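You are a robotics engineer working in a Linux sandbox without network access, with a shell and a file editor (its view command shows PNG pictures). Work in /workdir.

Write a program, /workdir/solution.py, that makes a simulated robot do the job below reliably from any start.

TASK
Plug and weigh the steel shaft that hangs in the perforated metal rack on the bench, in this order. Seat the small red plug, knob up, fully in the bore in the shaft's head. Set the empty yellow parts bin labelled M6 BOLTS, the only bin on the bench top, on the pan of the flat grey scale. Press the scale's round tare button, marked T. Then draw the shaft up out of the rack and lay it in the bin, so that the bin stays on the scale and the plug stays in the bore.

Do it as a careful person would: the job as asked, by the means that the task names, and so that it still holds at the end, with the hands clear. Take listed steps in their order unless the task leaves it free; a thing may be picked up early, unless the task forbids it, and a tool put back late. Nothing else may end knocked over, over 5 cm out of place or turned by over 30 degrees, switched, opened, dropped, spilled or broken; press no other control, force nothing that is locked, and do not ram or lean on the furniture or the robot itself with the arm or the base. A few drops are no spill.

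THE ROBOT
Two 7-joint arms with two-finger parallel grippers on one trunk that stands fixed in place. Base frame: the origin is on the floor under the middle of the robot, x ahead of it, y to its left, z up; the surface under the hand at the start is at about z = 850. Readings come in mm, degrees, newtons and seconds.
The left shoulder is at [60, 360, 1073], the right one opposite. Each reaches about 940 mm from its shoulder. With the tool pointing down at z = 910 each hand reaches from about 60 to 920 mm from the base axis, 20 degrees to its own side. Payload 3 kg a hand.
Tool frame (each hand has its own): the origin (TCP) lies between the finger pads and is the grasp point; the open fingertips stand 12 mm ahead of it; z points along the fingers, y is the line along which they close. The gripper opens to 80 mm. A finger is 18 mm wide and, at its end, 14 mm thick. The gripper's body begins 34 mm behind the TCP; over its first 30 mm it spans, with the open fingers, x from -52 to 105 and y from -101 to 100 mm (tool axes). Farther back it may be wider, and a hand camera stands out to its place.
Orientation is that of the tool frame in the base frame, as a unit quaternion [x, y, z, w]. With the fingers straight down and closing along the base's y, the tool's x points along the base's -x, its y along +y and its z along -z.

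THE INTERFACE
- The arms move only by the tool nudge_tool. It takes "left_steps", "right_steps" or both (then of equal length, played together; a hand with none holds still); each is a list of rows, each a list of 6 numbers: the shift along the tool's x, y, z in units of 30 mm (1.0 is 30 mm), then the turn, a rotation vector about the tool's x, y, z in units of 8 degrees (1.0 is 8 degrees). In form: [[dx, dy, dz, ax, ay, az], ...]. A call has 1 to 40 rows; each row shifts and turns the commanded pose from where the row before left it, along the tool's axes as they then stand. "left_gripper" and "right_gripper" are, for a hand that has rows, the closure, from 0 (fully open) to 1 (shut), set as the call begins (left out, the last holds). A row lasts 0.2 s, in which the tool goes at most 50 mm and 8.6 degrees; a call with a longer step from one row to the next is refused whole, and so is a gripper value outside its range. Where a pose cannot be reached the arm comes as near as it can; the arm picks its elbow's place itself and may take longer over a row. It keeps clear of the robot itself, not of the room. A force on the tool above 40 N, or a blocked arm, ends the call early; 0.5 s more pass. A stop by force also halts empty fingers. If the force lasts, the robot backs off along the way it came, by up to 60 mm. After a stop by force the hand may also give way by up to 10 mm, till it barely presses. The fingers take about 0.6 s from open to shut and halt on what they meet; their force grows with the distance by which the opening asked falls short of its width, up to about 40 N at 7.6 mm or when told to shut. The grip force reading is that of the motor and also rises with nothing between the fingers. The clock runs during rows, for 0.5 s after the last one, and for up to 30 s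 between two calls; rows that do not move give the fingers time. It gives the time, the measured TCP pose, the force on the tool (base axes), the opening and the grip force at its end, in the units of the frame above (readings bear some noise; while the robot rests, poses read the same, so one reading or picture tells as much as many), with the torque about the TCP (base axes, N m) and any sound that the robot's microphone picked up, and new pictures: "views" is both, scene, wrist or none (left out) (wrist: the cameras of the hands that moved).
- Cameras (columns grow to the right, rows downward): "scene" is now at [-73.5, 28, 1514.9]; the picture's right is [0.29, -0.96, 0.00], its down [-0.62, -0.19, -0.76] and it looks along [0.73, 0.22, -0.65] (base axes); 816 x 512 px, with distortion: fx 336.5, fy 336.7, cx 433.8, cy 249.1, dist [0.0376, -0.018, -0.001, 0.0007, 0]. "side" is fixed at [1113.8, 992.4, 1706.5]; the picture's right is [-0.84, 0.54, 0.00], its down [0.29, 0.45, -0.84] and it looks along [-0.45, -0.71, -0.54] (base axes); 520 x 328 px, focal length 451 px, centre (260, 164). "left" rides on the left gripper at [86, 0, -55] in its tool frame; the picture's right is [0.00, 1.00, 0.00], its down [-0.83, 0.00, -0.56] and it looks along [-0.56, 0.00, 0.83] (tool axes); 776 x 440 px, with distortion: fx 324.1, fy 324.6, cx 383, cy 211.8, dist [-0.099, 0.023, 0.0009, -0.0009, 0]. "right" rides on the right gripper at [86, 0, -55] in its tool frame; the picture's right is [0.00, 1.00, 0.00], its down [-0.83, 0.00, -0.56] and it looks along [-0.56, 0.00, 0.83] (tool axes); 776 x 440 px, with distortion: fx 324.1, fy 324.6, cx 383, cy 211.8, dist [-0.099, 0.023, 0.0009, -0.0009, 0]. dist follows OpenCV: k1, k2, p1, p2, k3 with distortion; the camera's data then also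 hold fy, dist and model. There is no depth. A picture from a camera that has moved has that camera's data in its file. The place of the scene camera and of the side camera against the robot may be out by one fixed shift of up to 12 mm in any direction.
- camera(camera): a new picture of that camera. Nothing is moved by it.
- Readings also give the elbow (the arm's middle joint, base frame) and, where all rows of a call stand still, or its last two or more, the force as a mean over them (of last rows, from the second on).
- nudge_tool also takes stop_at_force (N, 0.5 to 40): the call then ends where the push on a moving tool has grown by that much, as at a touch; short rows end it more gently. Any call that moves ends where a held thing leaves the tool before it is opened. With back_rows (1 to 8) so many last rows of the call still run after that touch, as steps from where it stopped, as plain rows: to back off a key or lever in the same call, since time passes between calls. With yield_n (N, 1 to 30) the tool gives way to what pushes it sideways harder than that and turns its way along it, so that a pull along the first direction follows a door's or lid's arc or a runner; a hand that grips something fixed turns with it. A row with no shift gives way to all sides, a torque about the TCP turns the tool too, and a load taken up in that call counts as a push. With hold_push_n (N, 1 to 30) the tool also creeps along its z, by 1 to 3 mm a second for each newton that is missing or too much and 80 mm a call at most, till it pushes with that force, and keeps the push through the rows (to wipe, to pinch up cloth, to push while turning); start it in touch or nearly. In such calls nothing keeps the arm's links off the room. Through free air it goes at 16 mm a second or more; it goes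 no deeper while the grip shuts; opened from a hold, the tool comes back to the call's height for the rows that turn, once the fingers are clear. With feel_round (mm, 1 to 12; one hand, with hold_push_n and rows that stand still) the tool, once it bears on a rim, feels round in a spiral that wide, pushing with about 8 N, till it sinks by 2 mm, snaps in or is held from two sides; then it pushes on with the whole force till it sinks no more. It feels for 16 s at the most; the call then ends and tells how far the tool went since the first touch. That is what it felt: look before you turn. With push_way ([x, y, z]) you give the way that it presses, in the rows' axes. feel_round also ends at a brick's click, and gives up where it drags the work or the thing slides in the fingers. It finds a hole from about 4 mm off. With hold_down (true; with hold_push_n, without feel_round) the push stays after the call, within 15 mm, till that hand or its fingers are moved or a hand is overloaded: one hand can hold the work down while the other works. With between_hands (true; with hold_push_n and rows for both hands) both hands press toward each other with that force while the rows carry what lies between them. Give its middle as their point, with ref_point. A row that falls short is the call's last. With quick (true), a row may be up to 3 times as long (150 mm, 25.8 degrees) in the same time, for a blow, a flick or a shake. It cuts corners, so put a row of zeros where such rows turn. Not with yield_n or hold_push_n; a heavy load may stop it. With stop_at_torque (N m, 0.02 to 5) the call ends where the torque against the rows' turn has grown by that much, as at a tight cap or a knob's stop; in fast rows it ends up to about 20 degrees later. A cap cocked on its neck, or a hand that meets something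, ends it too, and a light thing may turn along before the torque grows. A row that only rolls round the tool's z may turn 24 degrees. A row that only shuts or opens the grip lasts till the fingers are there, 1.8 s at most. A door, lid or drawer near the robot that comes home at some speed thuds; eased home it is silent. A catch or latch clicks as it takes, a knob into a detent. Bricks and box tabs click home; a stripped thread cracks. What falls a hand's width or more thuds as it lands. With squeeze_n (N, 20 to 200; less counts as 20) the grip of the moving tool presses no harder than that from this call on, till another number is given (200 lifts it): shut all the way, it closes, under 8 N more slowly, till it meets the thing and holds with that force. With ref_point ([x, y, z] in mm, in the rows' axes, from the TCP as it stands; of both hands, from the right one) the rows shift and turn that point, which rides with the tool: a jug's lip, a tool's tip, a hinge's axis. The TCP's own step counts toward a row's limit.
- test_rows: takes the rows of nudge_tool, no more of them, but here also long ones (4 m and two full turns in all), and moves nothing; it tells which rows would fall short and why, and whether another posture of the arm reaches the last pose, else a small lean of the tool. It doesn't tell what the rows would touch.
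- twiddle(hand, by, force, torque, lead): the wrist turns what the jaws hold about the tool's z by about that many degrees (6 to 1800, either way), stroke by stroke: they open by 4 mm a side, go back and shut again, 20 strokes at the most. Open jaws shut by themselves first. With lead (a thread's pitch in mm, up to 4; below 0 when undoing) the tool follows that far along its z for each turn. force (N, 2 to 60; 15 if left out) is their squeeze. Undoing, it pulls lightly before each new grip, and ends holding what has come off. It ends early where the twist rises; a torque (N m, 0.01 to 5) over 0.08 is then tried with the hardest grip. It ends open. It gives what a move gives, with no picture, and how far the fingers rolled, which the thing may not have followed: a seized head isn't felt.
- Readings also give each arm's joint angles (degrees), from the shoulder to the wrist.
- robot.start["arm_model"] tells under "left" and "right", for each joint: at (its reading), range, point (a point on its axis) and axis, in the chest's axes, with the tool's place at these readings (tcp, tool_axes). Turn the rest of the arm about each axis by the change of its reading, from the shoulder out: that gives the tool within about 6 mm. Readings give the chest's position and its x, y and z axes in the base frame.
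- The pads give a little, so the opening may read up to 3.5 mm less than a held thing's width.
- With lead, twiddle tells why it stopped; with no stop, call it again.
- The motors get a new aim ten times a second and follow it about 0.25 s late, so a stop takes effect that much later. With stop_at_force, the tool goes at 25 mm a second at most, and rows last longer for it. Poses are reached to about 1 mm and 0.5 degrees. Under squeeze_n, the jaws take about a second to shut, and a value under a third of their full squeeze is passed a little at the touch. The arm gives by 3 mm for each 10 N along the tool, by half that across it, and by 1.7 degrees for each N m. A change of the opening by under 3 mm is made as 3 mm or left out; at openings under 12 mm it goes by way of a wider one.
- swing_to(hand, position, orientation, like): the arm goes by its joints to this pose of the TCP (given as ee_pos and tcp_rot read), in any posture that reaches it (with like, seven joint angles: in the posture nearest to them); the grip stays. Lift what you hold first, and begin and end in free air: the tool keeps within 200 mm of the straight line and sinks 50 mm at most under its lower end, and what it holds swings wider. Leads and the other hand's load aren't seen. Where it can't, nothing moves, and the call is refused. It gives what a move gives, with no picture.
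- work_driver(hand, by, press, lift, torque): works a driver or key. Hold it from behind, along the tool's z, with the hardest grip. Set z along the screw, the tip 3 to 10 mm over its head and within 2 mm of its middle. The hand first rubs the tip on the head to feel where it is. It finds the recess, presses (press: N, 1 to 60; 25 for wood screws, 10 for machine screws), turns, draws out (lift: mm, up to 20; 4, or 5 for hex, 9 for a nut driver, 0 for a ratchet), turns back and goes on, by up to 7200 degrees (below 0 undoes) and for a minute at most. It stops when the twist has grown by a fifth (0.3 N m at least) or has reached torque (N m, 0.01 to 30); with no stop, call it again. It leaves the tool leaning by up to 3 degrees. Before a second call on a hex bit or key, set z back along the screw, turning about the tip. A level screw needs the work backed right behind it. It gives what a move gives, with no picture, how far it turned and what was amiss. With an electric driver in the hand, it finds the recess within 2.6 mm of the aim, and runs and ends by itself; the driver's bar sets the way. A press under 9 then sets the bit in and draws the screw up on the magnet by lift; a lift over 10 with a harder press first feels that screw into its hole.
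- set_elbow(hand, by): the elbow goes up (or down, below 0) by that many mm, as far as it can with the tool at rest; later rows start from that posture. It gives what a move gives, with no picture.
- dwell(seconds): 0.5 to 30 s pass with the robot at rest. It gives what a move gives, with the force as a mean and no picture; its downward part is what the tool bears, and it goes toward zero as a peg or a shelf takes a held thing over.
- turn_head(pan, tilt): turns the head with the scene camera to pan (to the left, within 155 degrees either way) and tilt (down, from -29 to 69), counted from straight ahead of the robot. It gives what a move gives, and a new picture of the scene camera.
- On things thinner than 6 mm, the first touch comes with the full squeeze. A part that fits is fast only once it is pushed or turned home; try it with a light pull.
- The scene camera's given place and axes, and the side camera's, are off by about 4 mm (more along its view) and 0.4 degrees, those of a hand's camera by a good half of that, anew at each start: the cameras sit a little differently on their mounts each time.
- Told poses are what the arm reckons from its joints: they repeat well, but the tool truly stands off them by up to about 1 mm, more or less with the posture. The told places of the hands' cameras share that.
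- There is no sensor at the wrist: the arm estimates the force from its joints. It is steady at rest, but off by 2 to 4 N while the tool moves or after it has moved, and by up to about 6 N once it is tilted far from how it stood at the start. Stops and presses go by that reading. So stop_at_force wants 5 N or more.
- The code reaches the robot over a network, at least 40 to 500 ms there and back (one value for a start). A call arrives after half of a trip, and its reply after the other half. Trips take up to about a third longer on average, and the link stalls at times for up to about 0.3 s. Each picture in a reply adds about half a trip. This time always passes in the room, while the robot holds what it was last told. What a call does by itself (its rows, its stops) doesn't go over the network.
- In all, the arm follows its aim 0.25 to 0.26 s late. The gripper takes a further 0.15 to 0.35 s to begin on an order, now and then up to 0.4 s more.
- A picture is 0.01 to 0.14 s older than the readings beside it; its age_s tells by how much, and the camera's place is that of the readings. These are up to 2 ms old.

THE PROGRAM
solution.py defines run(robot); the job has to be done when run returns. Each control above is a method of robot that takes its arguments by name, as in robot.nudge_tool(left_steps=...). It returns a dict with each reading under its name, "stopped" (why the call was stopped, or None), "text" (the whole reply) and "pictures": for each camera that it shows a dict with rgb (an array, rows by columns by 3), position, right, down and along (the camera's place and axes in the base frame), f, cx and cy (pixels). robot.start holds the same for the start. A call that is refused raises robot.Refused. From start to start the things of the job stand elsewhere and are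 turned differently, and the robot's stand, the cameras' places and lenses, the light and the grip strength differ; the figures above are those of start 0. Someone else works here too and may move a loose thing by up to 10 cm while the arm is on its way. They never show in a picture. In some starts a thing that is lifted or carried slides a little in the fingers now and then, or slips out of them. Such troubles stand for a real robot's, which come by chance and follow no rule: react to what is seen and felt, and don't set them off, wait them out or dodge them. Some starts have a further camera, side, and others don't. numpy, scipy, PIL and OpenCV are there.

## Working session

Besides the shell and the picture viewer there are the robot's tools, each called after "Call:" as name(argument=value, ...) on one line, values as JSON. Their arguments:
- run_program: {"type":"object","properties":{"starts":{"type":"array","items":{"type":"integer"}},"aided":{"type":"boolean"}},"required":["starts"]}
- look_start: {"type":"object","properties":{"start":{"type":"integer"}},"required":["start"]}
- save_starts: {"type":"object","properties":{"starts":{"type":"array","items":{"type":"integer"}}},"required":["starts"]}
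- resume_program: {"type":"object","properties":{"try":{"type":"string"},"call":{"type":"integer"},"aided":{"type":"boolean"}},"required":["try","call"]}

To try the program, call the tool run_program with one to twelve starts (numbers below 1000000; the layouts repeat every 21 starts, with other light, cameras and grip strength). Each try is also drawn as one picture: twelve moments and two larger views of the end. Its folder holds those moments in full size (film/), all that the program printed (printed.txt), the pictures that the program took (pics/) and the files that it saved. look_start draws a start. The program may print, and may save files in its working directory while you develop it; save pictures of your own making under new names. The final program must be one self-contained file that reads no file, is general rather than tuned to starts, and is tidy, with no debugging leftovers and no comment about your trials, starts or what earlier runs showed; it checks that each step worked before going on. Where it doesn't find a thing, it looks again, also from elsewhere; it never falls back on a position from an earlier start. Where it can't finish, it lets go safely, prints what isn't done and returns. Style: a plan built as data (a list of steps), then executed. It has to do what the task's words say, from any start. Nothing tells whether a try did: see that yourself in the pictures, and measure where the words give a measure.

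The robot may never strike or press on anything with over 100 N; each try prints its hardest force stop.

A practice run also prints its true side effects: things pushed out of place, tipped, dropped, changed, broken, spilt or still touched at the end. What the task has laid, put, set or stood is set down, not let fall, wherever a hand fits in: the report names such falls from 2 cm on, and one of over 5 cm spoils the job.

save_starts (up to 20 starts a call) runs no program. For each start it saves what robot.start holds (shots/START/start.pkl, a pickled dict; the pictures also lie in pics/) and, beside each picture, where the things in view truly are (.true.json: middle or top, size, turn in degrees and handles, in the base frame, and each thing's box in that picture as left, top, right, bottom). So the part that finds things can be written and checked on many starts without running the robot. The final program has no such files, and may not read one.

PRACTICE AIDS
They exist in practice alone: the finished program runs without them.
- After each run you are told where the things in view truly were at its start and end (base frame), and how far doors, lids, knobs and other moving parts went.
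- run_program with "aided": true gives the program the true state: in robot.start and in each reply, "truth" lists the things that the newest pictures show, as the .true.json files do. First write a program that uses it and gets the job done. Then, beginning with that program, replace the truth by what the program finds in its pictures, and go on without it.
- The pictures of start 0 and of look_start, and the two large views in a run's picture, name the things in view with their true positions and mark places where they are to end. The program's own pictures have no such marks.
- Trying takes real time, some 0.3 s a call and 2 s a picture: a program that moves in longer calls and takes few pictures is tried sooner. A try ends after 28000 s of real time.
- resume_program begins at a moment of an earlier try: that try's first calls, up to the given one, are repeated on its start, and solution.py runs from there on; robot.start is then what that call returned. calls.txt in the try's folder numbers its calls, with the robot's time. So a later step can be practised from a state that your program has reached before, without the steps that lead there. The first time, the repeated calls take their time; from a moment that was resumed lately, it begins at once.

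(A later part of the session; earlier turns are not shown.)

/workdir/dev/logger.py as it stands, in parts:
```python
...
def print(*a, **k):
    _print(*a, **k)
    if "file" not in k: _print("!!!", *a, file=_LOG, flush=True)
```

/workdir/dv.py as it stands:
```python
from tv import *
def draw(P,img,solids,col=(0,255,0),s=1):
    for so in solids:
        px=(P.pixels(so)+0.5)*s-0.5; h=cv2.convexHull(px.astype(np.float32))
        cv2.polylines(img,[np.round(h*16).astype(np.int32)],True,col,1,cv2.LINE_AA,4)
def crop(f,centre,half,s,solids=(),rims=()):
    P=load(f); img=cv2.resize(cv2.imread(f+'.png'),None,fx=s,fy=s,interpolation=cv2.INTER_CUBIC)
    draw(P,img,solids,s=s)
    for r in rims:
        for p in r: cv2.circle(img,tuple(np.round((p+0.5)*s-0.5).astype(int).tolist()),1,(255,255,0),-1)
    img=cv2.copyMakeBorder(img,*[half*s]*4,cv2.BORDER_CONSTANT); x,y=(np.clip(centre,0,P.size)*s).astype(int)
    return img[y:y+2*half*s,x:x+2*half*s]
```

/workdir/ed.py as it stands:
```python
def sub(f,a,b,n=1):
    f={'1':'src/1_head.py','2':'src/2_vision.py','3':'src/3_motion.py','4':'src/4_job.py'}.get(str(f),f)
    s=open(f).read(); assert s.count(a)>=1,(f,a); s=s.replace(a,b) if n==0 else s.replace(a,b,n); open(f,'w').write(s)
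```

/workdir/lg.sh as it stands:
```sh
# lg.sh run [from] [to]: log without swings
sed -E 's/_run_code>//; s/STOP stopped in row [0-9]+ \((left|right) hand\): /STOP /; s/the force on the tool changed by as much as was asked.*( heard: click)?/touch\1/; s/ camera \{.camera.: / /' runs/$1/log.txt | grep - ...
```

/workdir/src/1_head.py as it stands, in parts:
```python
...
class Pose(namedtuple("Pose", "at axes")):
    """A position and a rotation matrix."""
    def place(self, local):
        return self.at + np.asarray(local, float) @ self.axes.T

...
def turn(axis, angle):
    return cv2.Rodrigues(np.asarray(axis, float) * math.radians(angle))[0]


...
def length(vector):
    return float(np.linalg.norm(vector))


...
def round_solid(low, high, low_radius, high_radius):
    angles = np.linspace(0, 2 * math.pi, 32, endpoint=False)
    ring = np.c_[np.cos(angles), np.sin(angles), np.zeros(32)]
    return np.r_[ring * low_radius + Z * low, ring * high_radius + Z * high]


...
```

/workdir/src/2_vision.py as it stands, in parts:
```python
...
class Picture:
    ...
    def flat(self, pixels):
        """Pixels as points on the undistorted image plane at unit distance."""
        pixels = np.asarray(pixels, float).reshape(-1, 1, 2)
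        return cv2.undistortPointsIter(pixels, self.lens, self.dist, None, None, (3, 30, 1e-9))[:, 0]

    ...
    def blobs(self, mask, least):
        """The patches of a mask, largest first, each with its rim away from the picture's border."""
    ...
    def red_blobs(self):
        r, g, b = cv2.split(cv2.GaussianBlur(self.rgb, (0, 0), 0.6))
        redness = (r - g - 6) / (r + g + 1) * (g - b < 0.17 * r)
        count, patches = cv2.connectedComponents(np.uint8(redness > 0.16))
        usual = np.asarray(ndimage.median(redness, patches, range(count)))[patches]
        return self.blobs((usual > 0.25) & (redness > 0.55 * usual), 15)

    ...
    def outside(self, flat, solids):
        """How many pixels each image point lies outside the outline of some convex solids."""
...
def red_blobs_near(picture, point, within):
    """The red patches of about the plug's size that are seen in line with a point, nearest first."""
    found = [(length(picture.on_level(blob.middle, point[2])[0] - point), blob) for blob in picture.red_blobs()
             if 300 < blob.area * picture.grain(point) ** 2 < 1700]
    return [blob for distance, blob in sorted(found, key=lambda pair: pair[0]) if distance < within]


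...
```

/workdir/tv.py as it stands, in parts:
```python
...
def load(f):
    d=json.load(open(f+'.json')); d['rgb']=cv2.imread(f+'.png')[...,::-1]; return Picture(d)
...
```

```bash
cd /workdir && ./lg.sh 014_start3 10 105; echo ======; ./lg.sh 014_start5 45 95
```

```text
 11 t=24 close_up>inspect>picture 'left'}
        share 0.94/0.5
      find_loose_plug -> [ 510.4 -325.6  850. ] yaw -0.0 (0.3s)
      choose(120) -> ('left', 20, 'tilt=30 spin=180 pick=-32 put=18 goal=bore steep=0') (0.6s)
 13 t=31 seat_plug>sight_bore>move l [ 701.   283.2 1087.3] F[ 1.8 -1.   0.9] g80.0
 14 t=31 seat_plug>sight_bore>picture 'left'}
        share 0.84/0.6
      find_bore -> [ 701.7  281.6 1038. ] yaw 0.0 (0.1s)
 15 t=33 seat_plug>sight_bore>rise l [ 700.5  283.2 1137.3] F[1.3 1.3 1. ] g80.0
 17 t=37 seat_plug>take_plug>move l [ 511.  -325.8  917.6] F[0.4 0.1 2.3] g43.9
 18 t=37 take_plug>settle>picture 'left'}
        share 0.88/0.5
      find_loose_plug -> [ 509.5 -323.7  850.1] yaw -0.1 (0.4s)
 19 t=39 seat_plug>take_plug>move l [ 509.3 -323.2  908.5] F[0.3 0.1 1.8] g43.9
 20 t=41 seat_plug>take_plug>feel l [ 509.4 -323.5  885.7] F[0.4 0.9 1.5] g43.9
 21 t=44 seat_plug>take_plug>grip l [ 509.3 -323.6  885.9] F[0.3 0.9 1.9] g10.8
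          TRUE plug [509.0, -322.0, 867.0] -33.0 1
 22 t=49 seat_plug>carry>move l [ 701.4  282.2 1087.4] F[ 0.1 -0.7  1.4] g10.8
          TRUE plug [701.0, 282.0, 1069.0] 17.0 1
 23 t=49 seat_plug>insert_plug>picture 'left'}
        share 0.80/0.4
      find_held_plug -> [ 700.8  281.4 1052. ] yaw 18.0 (0.1s)
 24 t=51 insert_plug>carry>move l [ 699.3  280.6 1081.3] F[ 1.1 -1.   1.2] g10.8
          TRUE plug [700.0, 281.0, 1063.0] 17.0 5
 25 t=52 insert_plug>carry>move l [ 699.1  281.9 1081.3] F[ 1.  -1.3  1.4] g10.8
          TRUE plug [700.0, 283.0, 1063.0] 17.0 5
 26 t=54 seat_plug>insert_plug>feel l [ 699.7  281.6 1073.1] F[ 1.7 -0.8  3.6] g10.8 STOP touch
          TRUE plug [701.0, 282.0, 1055.0] 17.0 8
 27 t=62 seat_plug>insert_plug l [ 693.9  280.9 1067.4] F[ 2.4 -2.   2.9] g11.0 STOP it sank and bears again, or is held from two sides; the commanded pose is now th
          TRUE plug [698.0, 283.0, 1050.0] 17.0 20
          TRUE shaft [701.0, 283.0, 948.0] -15.0 1
 28 t=63 seat_plug>insert_plug>rise l [ 694.   281.3 1107.7] F[ 0.5 -1.3 -0.4] g11.0
          TRUE plug [698.0, 283.0, 1090.0] 17.0 20
          TRUE shaft [700.0, 282.0, 948.0] -15.0 0
 29 t=66 insert_plug>carry>move l [ 538.    74.4 1085.8] F[0.9 0.4 1.5] g11.0
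          TRUE plug [542.0, 76.0, 1068.0] 17.0 19
!!! seat the plug in the shaft's bore: the plug did not enter the bore
 30 t=74 make_safe>feel l [538.1  75.1 905.6] F[ 2.5 -1.6  2.4] g10.8 STOP touch
          TRUE plug [542.0, 77.0, 888.0] 17.0 19
 31 t=77 make_safe>release>grip l [538.5  74.2 905.6] F[ 2.3 -1.5  1.7] g35.9
          TRUE plug [543.0, 76.0, 885.0] 17.0 0
 32 t=79 make_safe>rise l [ 538.    74.9 1035.3] F[ 1.3 -1.   1.9] g35.9
 35 t=85 search>views>picture 'scene'}
 40 t=96 close_up>inspect>picture 'left'}
        share 0.97/0.5
      find_loose_plug -> [541.1  75.7 868. ] yaw -0.0 (0.2s)
      choose(120) -> ('left', 19, 'tilt=30 spin=180 pick=19 put=-7 goal=bore steep=0') (0.6s)
 43 t=106 seat_plug>sight_bore>move l [ 702.   280.7 1088.2] F[ 0.3  1.5 -0.1] g79.8
 44 t=106 seat_plug>sight_bore>picture 'left'}
        share 0.82/0.6
      find_bore -> [ 701.6  281.  1038. ] yaw 0.0 (0.1s)
 45 t=108 seat_plug>sight_bore>rise l [ 701.9  280.8 1137.6] F[0.9 0.8 0.5] g79.8
 48 t=114 seat_plug>take_plug>move l [541.8  75.5 935.1] F[ 0.9 -0.3  1. ] g43.7
 49 t=114 take_plug>settle>picture 'left'}
        share 0.74/0.5
      find_loose_plug -> [543.8  74.9 868.1] yaw -0.0 (0.4s)
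 50 t=117 take_plug>settle>move l [543.4  74.8 936.8] F[0.6 0.4 0.7] g43.7
 51 t=117 take_plug>settle>picture 'left'}
        share 0.76/0.5
      find_loose_plug -> [543.6  75.3 868.1] yaw -0.1 (0.3s)
 52 t=119 seat_plug>take_plug>move l [543.2  76.1 926.5] F[-0.7 -0.3  1.8] g43.7
 53 t=121 seat_plug>take_plug>feel l [544.1  74.1 904.3] F[-0.8 -0.6  4.2] g43.7
 54 t=124 seat_plug>take_plug>grip l [544.1  74.  904.7] F[-0.3 -0.6  4.8] g10.8
          TRUE plug [544.0, 74.0, 885.0] 17.0 1
 55 t=127 seat_plug>carry>move l [ 701.8  281.5 1086.8] F[0.3 0.2 0.8] g10.8
          TRUE plug [701.0, 282.0, 1068.0] -10.0 1
 56 t=127 seat_plug>insert_plug>picture 'left'}
          TRUE plug [701.0, 282.0, 1067.0] -10.0 1
        share 0.82/0.4
      find_held_plug -> [ 701.6  281.1 1051.4] yaw -7.0 (0.1s)
 57 t=129 insert_plug>carry>move l [ 698.8  281.5 1081.9] F[ 0.7 -0.5  1.7] g10.8
          TRUE plug [700.0, 281.0, 1063.0] -10.0 5
 58 t=131 seat_plug>insert_plug>feel l [ 699.  282. 1073.] F[-0.1 -1.   1.8] g10.8 STOP touch
          TRUE plug [700.0, 282.0, 1054.0] -10.0 5
 59 t=135 seat_plug>insert_plug l [ 698.3  282.8 1065.3] F[-0.5 -0.7  2.3] g11.0 STOP it sank and bears again, or is held from two sides; the commanded pose is now th
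          TRUE plug [700.0, 283.0, 1046.0] -11.0 11
          TRUE shaft [701.0, 282.0, 948.0] -15.0 1
 60 t=136 seat_plug>insert_plug>rise l [ 698.   282.7 1105.3] F[-1.1 -1.5 -0.4] g11.0
          TRUE plug [700.0, 283.0, 1086.0] -11.0 11
          TRUE shaft [700.0, 282.0, 948.0] -15.0 0
 61 t=139 insert_plug>carry>move l [ 538.4   74.6 1087.2] F[-1.2  0.7  1.9] g11.0
          TRUE plug [541.0, 75.0, 1068.0] -11.0 11
!!! seat the plug in the shaft's bore: the plug did not enter the bore
 62 t=147 make_safe>feel l [537.9  75.5 905.9] F[-0.3 -0.2  2.6] g11.0 STOP touch
          TRUE plug [540.0, 76.0, 887.0] -11.0 10
 63 t=149 make_safe>release>grip l [537.5  75.4 906. ] F[0.2 0.  1.6] g36.1
          TRUE plug [543.0, 75.0, 885.0] -10.0 0
 64 t=151 make_safe>rise l [ 537.9   74.3 1035.7] F[1.  0.3 1. ] g36.1
 67 t=157 search>views>picture 'scene'}
 72 t=166 close_up>inspect>picture 'left'}
        share 0.97/0.5
      find_loose_plug -> [541.1  75.2 868. ] yaw 0.0 (0.2s)
      choose(120) -> ('left', 19, 'tilt=30 spin=180 pick=19 put=-7 goal=bore steep=0') (0.6s)
 75 t=176 seat_plug>sight_bore>move l [ 701.   279.8 1087.7] F[-0.3  0.7  1.4] g79.8
 76 t=176 seat_plug>sight_bore>picture 'left'}
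        share 0.82/0.6
      find_bore -> [ 701.7  281.1 1038. ] yaw 0.0 (0.1s)
 77 t=179 seat_plug>sight_bore>rise l [ 701.2  280.4 1138.1] F[ 0.3 -0.1 -0.7] g79.8
 80 t=184 seat_plug>take_plug>move l [540.8  75.8 936.3] F[-0.1  0.4  1.4] g43.9
 81 t=184 take_plug>settle>picture 'left'}
        share 0.72/0.5
      find_loose_plug -> [543.5  74.6 868.1] yaw -0.1 (0.3s)
 82 t=187 take_plug>settle>move l [543.2  74.2 935.9] F[-0.5  0.7  1.3] g43.9
 83 t=187 take_plug>settle>picture 'left'}
        share 0.76/0.5
      find_loose_plug -> [543.2  74.7 868.1] yaw -0.0 (0.3s)
 84 t=189 seat_plug>take_plug>move l [543.   75.2 925.8] F[0.  1.4 2. ] g43.9
 85 t=191 seat_plug>take_plug>feel l [543.1  74.4 904.1] F[ 1.4 -0.7  2.2] g43.9
 86 t=193 seat_plug>take_plug>grip l [543.1  74.5 904. ] F[ 1.6 -0.7  2.2] g11.0
 87 t=197 seat_plug>carry>move l [ 700.8  281.5 1088.2] F[ 0.6 -1.2  0.1] g11.0
          TRUE plug [700.0, 282.0, 1069.0] -36.0 0
 88 t=197 seat_plug>insert_plug>picture 'left'}
        share 0.81/0.4
      find_held_plug -> [ 700.3  281.3 1052.9] yaw -6.7 (0.1s)
 89 t=198 insert_plug>carry>move l [ 699.1  281.4 1081. ] F[ 1.6 -1.3  1.5] g11.0
          TRUE plug [700.0, 282.0, 1062.0] -37.0 5
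 90 t=200 seat_plug>insert_plug>feel l [ 699.5  281.2 1073.5] F[ 0.7 -1.5  2.3] g11.0 STOP touch
          TRUE plug [701.0, 281.0, 1054.0] -37.0 7
 91 t=211 seat_plug>insert_plug l [ 698.1  278.3 1058.3] F[ 0.8 -0.3  2.5] g11.0 STOP it sank and bears again, or is held from two sides; the commanded pose is now th
          TRUE plug [699.0, 279.0, 1040.0] -35.0 3
          TRUE shaft [699.0, 280.0, 948.0] -11.0 1
 92 t=212 seat_plug>feel l [ 699.2  278.6 1057.6] F[ 0.1  0.7 24.6] g11.0
          TRUE plug [700.0, 279.0, 1039.0] -35.0 1
          TRUE shaft [700.0, 281.0, 948.0] -11.0 1
 93 t=215 seat_plug>release>grip l [ 699.9  278.7 1057.1] F[ 0.8 -0.6  0.7] g43.9
          TRUE plug [700.0, 282.0, 1039.0] -35.0 0
          TRUE shaft [700.0, 282.0, 948.0] -11.0 0
 94 t=217 seat_plug>rise l [ 699.   278.6 1073.2] F[ 1.   0.8 -0.5] g43.9
 95 t=218 seat_plug>move l [ 701.  280. 1158.] F[0.2 0.2 0.9] g43.9
 96 t=218 plug_is_seated>picture 'left'}
        share 0.78/0.6
      find_seated_plug -> [ 701.6  280.3 1022. ] yaw -0.0 (0.1s)
103 t=234 view_display>inspect>picture 'right'}
      find_scale -> [523.1  67.5 868. ] yaw -1.0 (0.3s)
======
 49 t=85 place_bin>move r [355.3 212.9 976.4] F[ 0.2  0.1 -0.7] g60.2
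 50 t=85 place_bin>settle>picture 'right'}
        share 0.50/0.45
      refit_bin -> [417.  252.2 849.5] yaw 120.1 (0.0s)
 51 t=86 place_bin>move r [355.4 210.7 954.9] F[-1.2 -0.2 -0.3] g60.2
 52 t=88 place_bin>feel r [356.4 211.  920.9] F[0.4 0.2 1.3] g60.2
 53 t=91 place_bin>grip r [356.2 210.9 921. ] F[0.3 0.5 1.6] g2.9
          TRUE bin [418.0, 251.0, 893.0] -150.0 0
 54 t=96 place_bin>carry>move r [ 360.7 -135.4  955. ] F[-1.6 -0.7 -2.4] g2.9
          TRUE bin [434.0, -132.0, 927.0] 180.0 0
 55 t=97 place_bin>feel r [ 360.8 -135.3  939.2] F[ 0.1 -0.3 -1.7] g2.9 STOP touch
          TRUE bin [434.0, -132.0, 911.0] 180.0 0
 56 t=99 place_bin>release>grip r [ 361.1 -135.9  939.1] F[0.2 0.8 0.7] g35.8
 57 t=100 place_bin>rise r [ 361.6 -136.4  983.7] F[ 0.4 -0.2 -0.1] g35.8
 58 t=102 place_bin>move r [ 360.4 -135.3 1068.9] F[-0.4  0.1 -0.3] g35.8
 60 t=104 view_bin>inspect>picture 'right'}
        share 0.66/0.6
      find_bin -> [ 434.4 -129.1  866.6] yaw 89.8 (0.1s)
 62 t=106 view_display>inspect>picture 'right'}
      find_scale -> [ 422.2 -126.9  868. ] yaw 0.0 (0.3s)
      text_width -> 47.5 (0.0s)
 69 t=122 press_tare>move l [ 314.1 -181.9  900.9] F[-1.9  1.1  0.8] g0.0
 70 t=124 press_tare>feel l [ 314.1 -181.7  883.8] F[-1.3 -0.5  2.6] g0.0 STOP touch
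 71 t=125 press_tare>rise l [ 314.5 -182.1  908.7] F[-1.3  1.7 -1.6] g0.0
 72 t=126 press_tare>move l [ 303.8 -181.3  996.2] F[-2.8  1.9 -1.3] g0.0
 73 t=128 press_tare>grip l [ 303.8 -181.3  996. ] F[-2.8  1.9 -1.3] g79.7
 75 t=130 view_display>inspect>picture 'left'}
      find_scale -> [ 423.2 -128.   868. ] yaw 1.0 (0.3s)
      text_width -> 29.0 (0.0s)
      choose(114) -> ('left', 8, 'azimuth=48 spin=180 early=0') (0.9s)
 77 t=132 view_bin>inspect>picture 'left'}
        share 0.89/0.6
      find_bin -> [ 435.2 -131.1  869.2] yaw 89.8 (0.1s)
 79 t=135 lay_shaft>picture 'left'}
        share 0.96/0.6
      find_seated_plug -> [ 601.3   82.4 1022. ] yaw 0.1 (0.1s)
 80 t=137 lay_shaft>move l [ 579.4   59.1 1038.1] F[ 0.3  0.8 -2.5] g79.7
 81 t=139 lay_shaft>feel l [ 599.7   80.1 1020.8] F[-2.9  2.1 -2.2] g79.7
 82 t=141 lay_shaft>grip l [ 599.6   80.2 1020.8] F[-2.   2.  -2.7] g43.5
          TRUE plug [601.0, 81.0, 1039.0] -56.0 0
          TRUE shaft [600.0, 81.0, 948.0] -16.0 0
 83 t=143 lay_shaft>carry>move l [ 599.2   80.2 1167.5] F[ -1.3   1.6 -10.8] g43.5
          TRUE plug [600.0, 81.0, 1186.0] -56.0 0
          TRUE shaft [600.0, 81.0, 1095.0] -16.0 0
 84 t=146 lay_shaft>carry>move l [ 421.8 -197.3 1055.2] F[ -1.    1.  -10.9] g43.5
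          TRUE plug [423.0, -196.0, 1074.0] -56.0 0
          TRUE shaft [423.0, -196.0, 983.0] -17.0 0
 85 t=148 lay_shaft>feel l [ 423.3 -197.6 1033.8] F[-1.1  2.8 -9.8] g43.5 STOP touch
          TRUE plug [424.0, -197.0, 1052.0] -56.0 0
          TRUE shaft [424.0, -196.0, 961.0] -16.0 0
 86 t=154 lay_shaft>carry>move l [425.5 -62.4 944.2] F[-1.   0.8 -6.2] g43.2
          TRUE plug [426.0, -45.0, 950.0] -6.0 67
          TRUE bin [428.0, -143.0, 911.0] 179.0 0
          TRUE shaft [425.0, -129.0, 914.0] 10.0 67
 87 t=156 lay_shaft>feel l [426.2 -55.8 926.1] F[-0.7 -2.2 -6.6] g43.2 STOP touch
          TRUE plug [426.0, -37.0, 930.0] -5.0 69
          TRUE bin [428.0, -142.0, 911.0] 179.0 0
          TRUE shaft [427.0, -126.0, 904.0] 7.0 74
 88 t=158 lay_shaft>release>grip l [426.3 -55.8 926.1] F[-1.  -1.9  0.2] g56.3
          TRUE plug [425.0, -37.0, 930.0] -8.0 69
          TRUE shaft [426.0, -127.0, 903.0] 4.0 74
 89 t=160 lay_shaft>rise l [425.7 -55.7 985.8] F[-1.6  0.3 -0.5] g56.3
 90 t=161 lay_shaft>rise l [ 425.9  -55.5 1086.3] F[-1.3 -0.7 -1.4] g56.3
!!! Done.
```

```bash
cd /workdir && cat > red.py <<'E'
from dv import *
import glob
out=[]
for f in sys.argv[1:]:
    f=f[:-4]; P=load(f); b=sorted(P.red_blobs(),key=lambda x:-x.area*np.exp(-length(x.middle-[383,260])/100))
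    if b:
        im=crop(f,b[0].middle,80,2,rims=[x.rim for x in b]); cv2.putText(im,f[5:].replace('/pics',''),(3,12),0,0.45,(0,255,0)); out.append(im)
while len(out)%4: out.append(out[0]*0)
cv2.imwrite('v/a.png',np.vstack([np.hstack(out[i:i+4]) for i in range(0,len(out),4)]))
E
ls runs/014_start0/pics/*left.png | head -12 | xargs -n1 basename | tr '\n' ' '; ls runs/014_start4/pics/*t.png | head -14| xargs -n1 basename | tr '\n' ' '; cat runs/014_start0/calls.txt | head -5; python3 red.py $(ls runs/014_start0/pics/*left.png | sed -n '6p;8p') $(ls runs/014_start4/pics/*t.png | sed -n '5,12p') $(ls runs/014_start3/pics/*left.png | sed -n '5,6p')
```

```text
000_left.png 012_left.png 014_left.png 018_left.png 023_left.png 039_left.png 045_left.png 052_left.png 061_left.png 066_left.png 075_left.png 080_left.png 000_left.png 000_right.png 013_left.png 022_right.png 026_right.png 028_right.png 043_right.png 054_left.png 061_left.png 071_right.png 081_left.png 090_right.png 099_left.png 108_right.png 1 1.6 s nudge_tool
2 5.2 s swing_to
3 7.8 s nudge_tool
4 10.4 s swing_to
5 13.3 s swing_to
```

View /workdir/v/a.png

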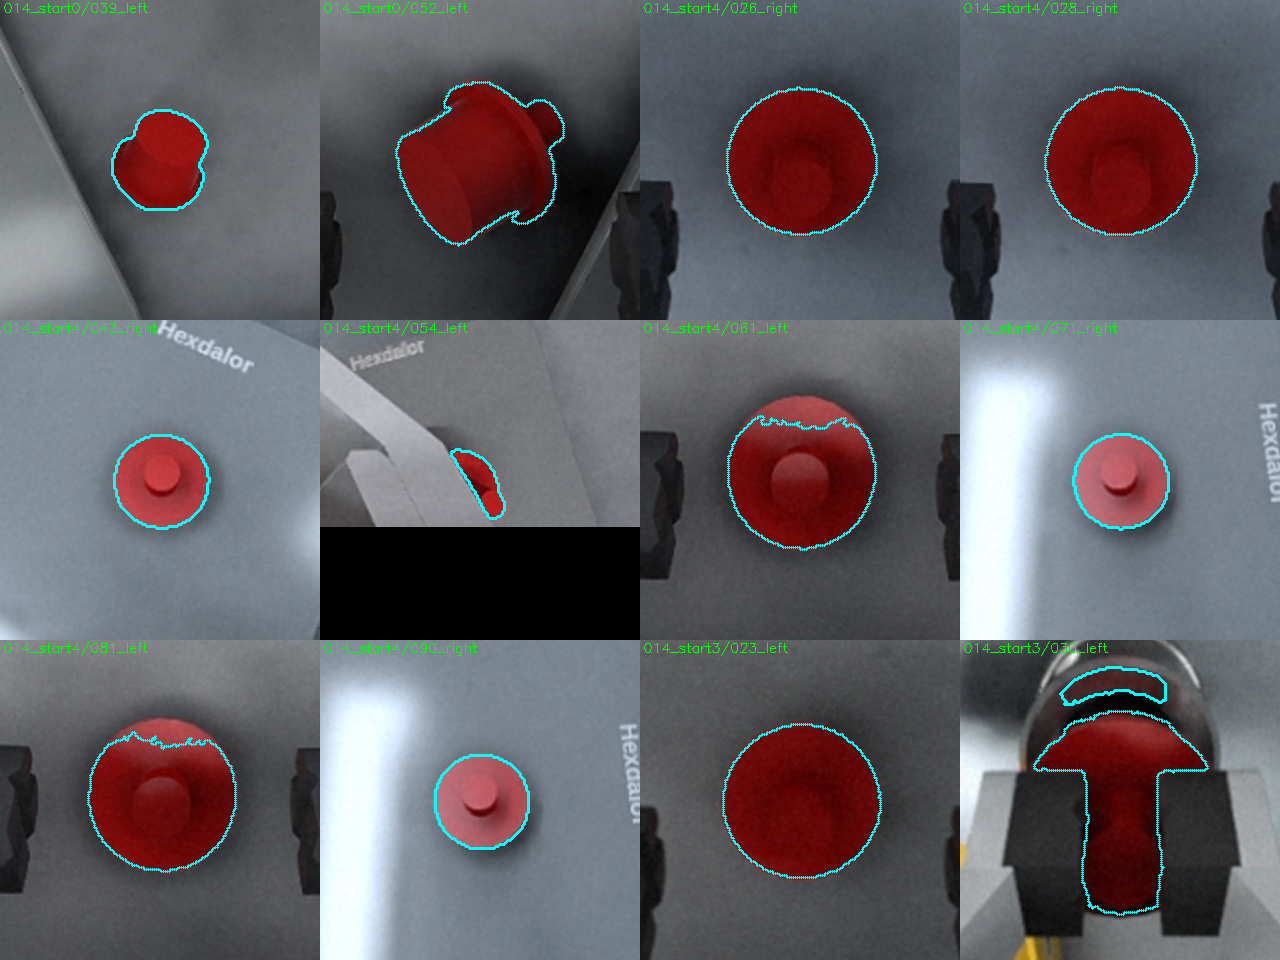

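```bash
cd /workdir && python3 - <<'E'
from ed import sub
sub(2,'''        redness = (r - g - 6) / (r + g + 1) * (g - b < 0.17 * r)
        count, patches = cv2.connectedComponents(np.uint8(redness > 0.16))
        usual = np.asarray(ndimage.median(redness, patches, range(count)))[patches]
        return self.blobs((usual > 0.25) & (redness > 0.55 * usual), 15)
''','''        excess = (r - g - 6) * (g - b < 0.17 * r)       # holds up in glare
        ratio = excess / (r + g + 1)                    # holds up in shade
        count, patches = cv2.connectedComponents(np.uint8(ratio > 0.12))
        usual_excess, usual_ratio = (np.asarray(ndimage.median(measure, patches, range(count)))[patches]
                                     for measure in (excess, ratio))
        return self.blobs((usual_ratio > 0.2) & ((excess > 0.55 * usual_excess) | (ratio > 0.55 * usual_ratio)), 15)
''')
E
python3 red.py $(ls runs/014_start0/pics/*left.png | sed -n '6p;8p') $(ls runs/014_start4/pics/*t.png | sed -n '5p;9p;10p') $(ls runs/014_start3/pics/*left.png | sed -n '6p') runs/013_start21/pics/049_left.png runs/013_start21/pics/058_left.png
python3 - <<'E'
from dv import *
Ps=[load('runs/014_start0/pics/'+n) for n in ('039_left','052_left')]
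rims=[P.flat(red_blobs_near(P,np.array([651,84,865.]),50)[0].rim) for P in Ps]
def sol(v): return [round_solid(0,v[0],v[1],v[2]),round_solid(v[0],v[0]+v[3],v[4],v[4]),round_solid(v[0]+v[3],34,v[5],v[5])]
def err(v):
    ax=turn(Z,v[9])@turn(Y,v[10]); p=Pose(v[6:9]-17*ax[:,2],ax)
    return np.concatenate([P.outside(r,[p.place(s) for s in sol(v)]) for P,r in zip(Ps,rims)])
best=min((least_squares(err,np.array([16,12.5,13.5,3,17,6,651,84,865,yaw,126.]),loss='soft_l1') for yaw in range(0,360,45)),key=lambda r:r.cost)
print(best.x,np.abs(best.fun).mean())
E
```

```text
[ 17.1  13.1  13.1   3.   17.    6.5 649.4  83.3 861.7 314.9 127.1] 0.5948717864253606
```

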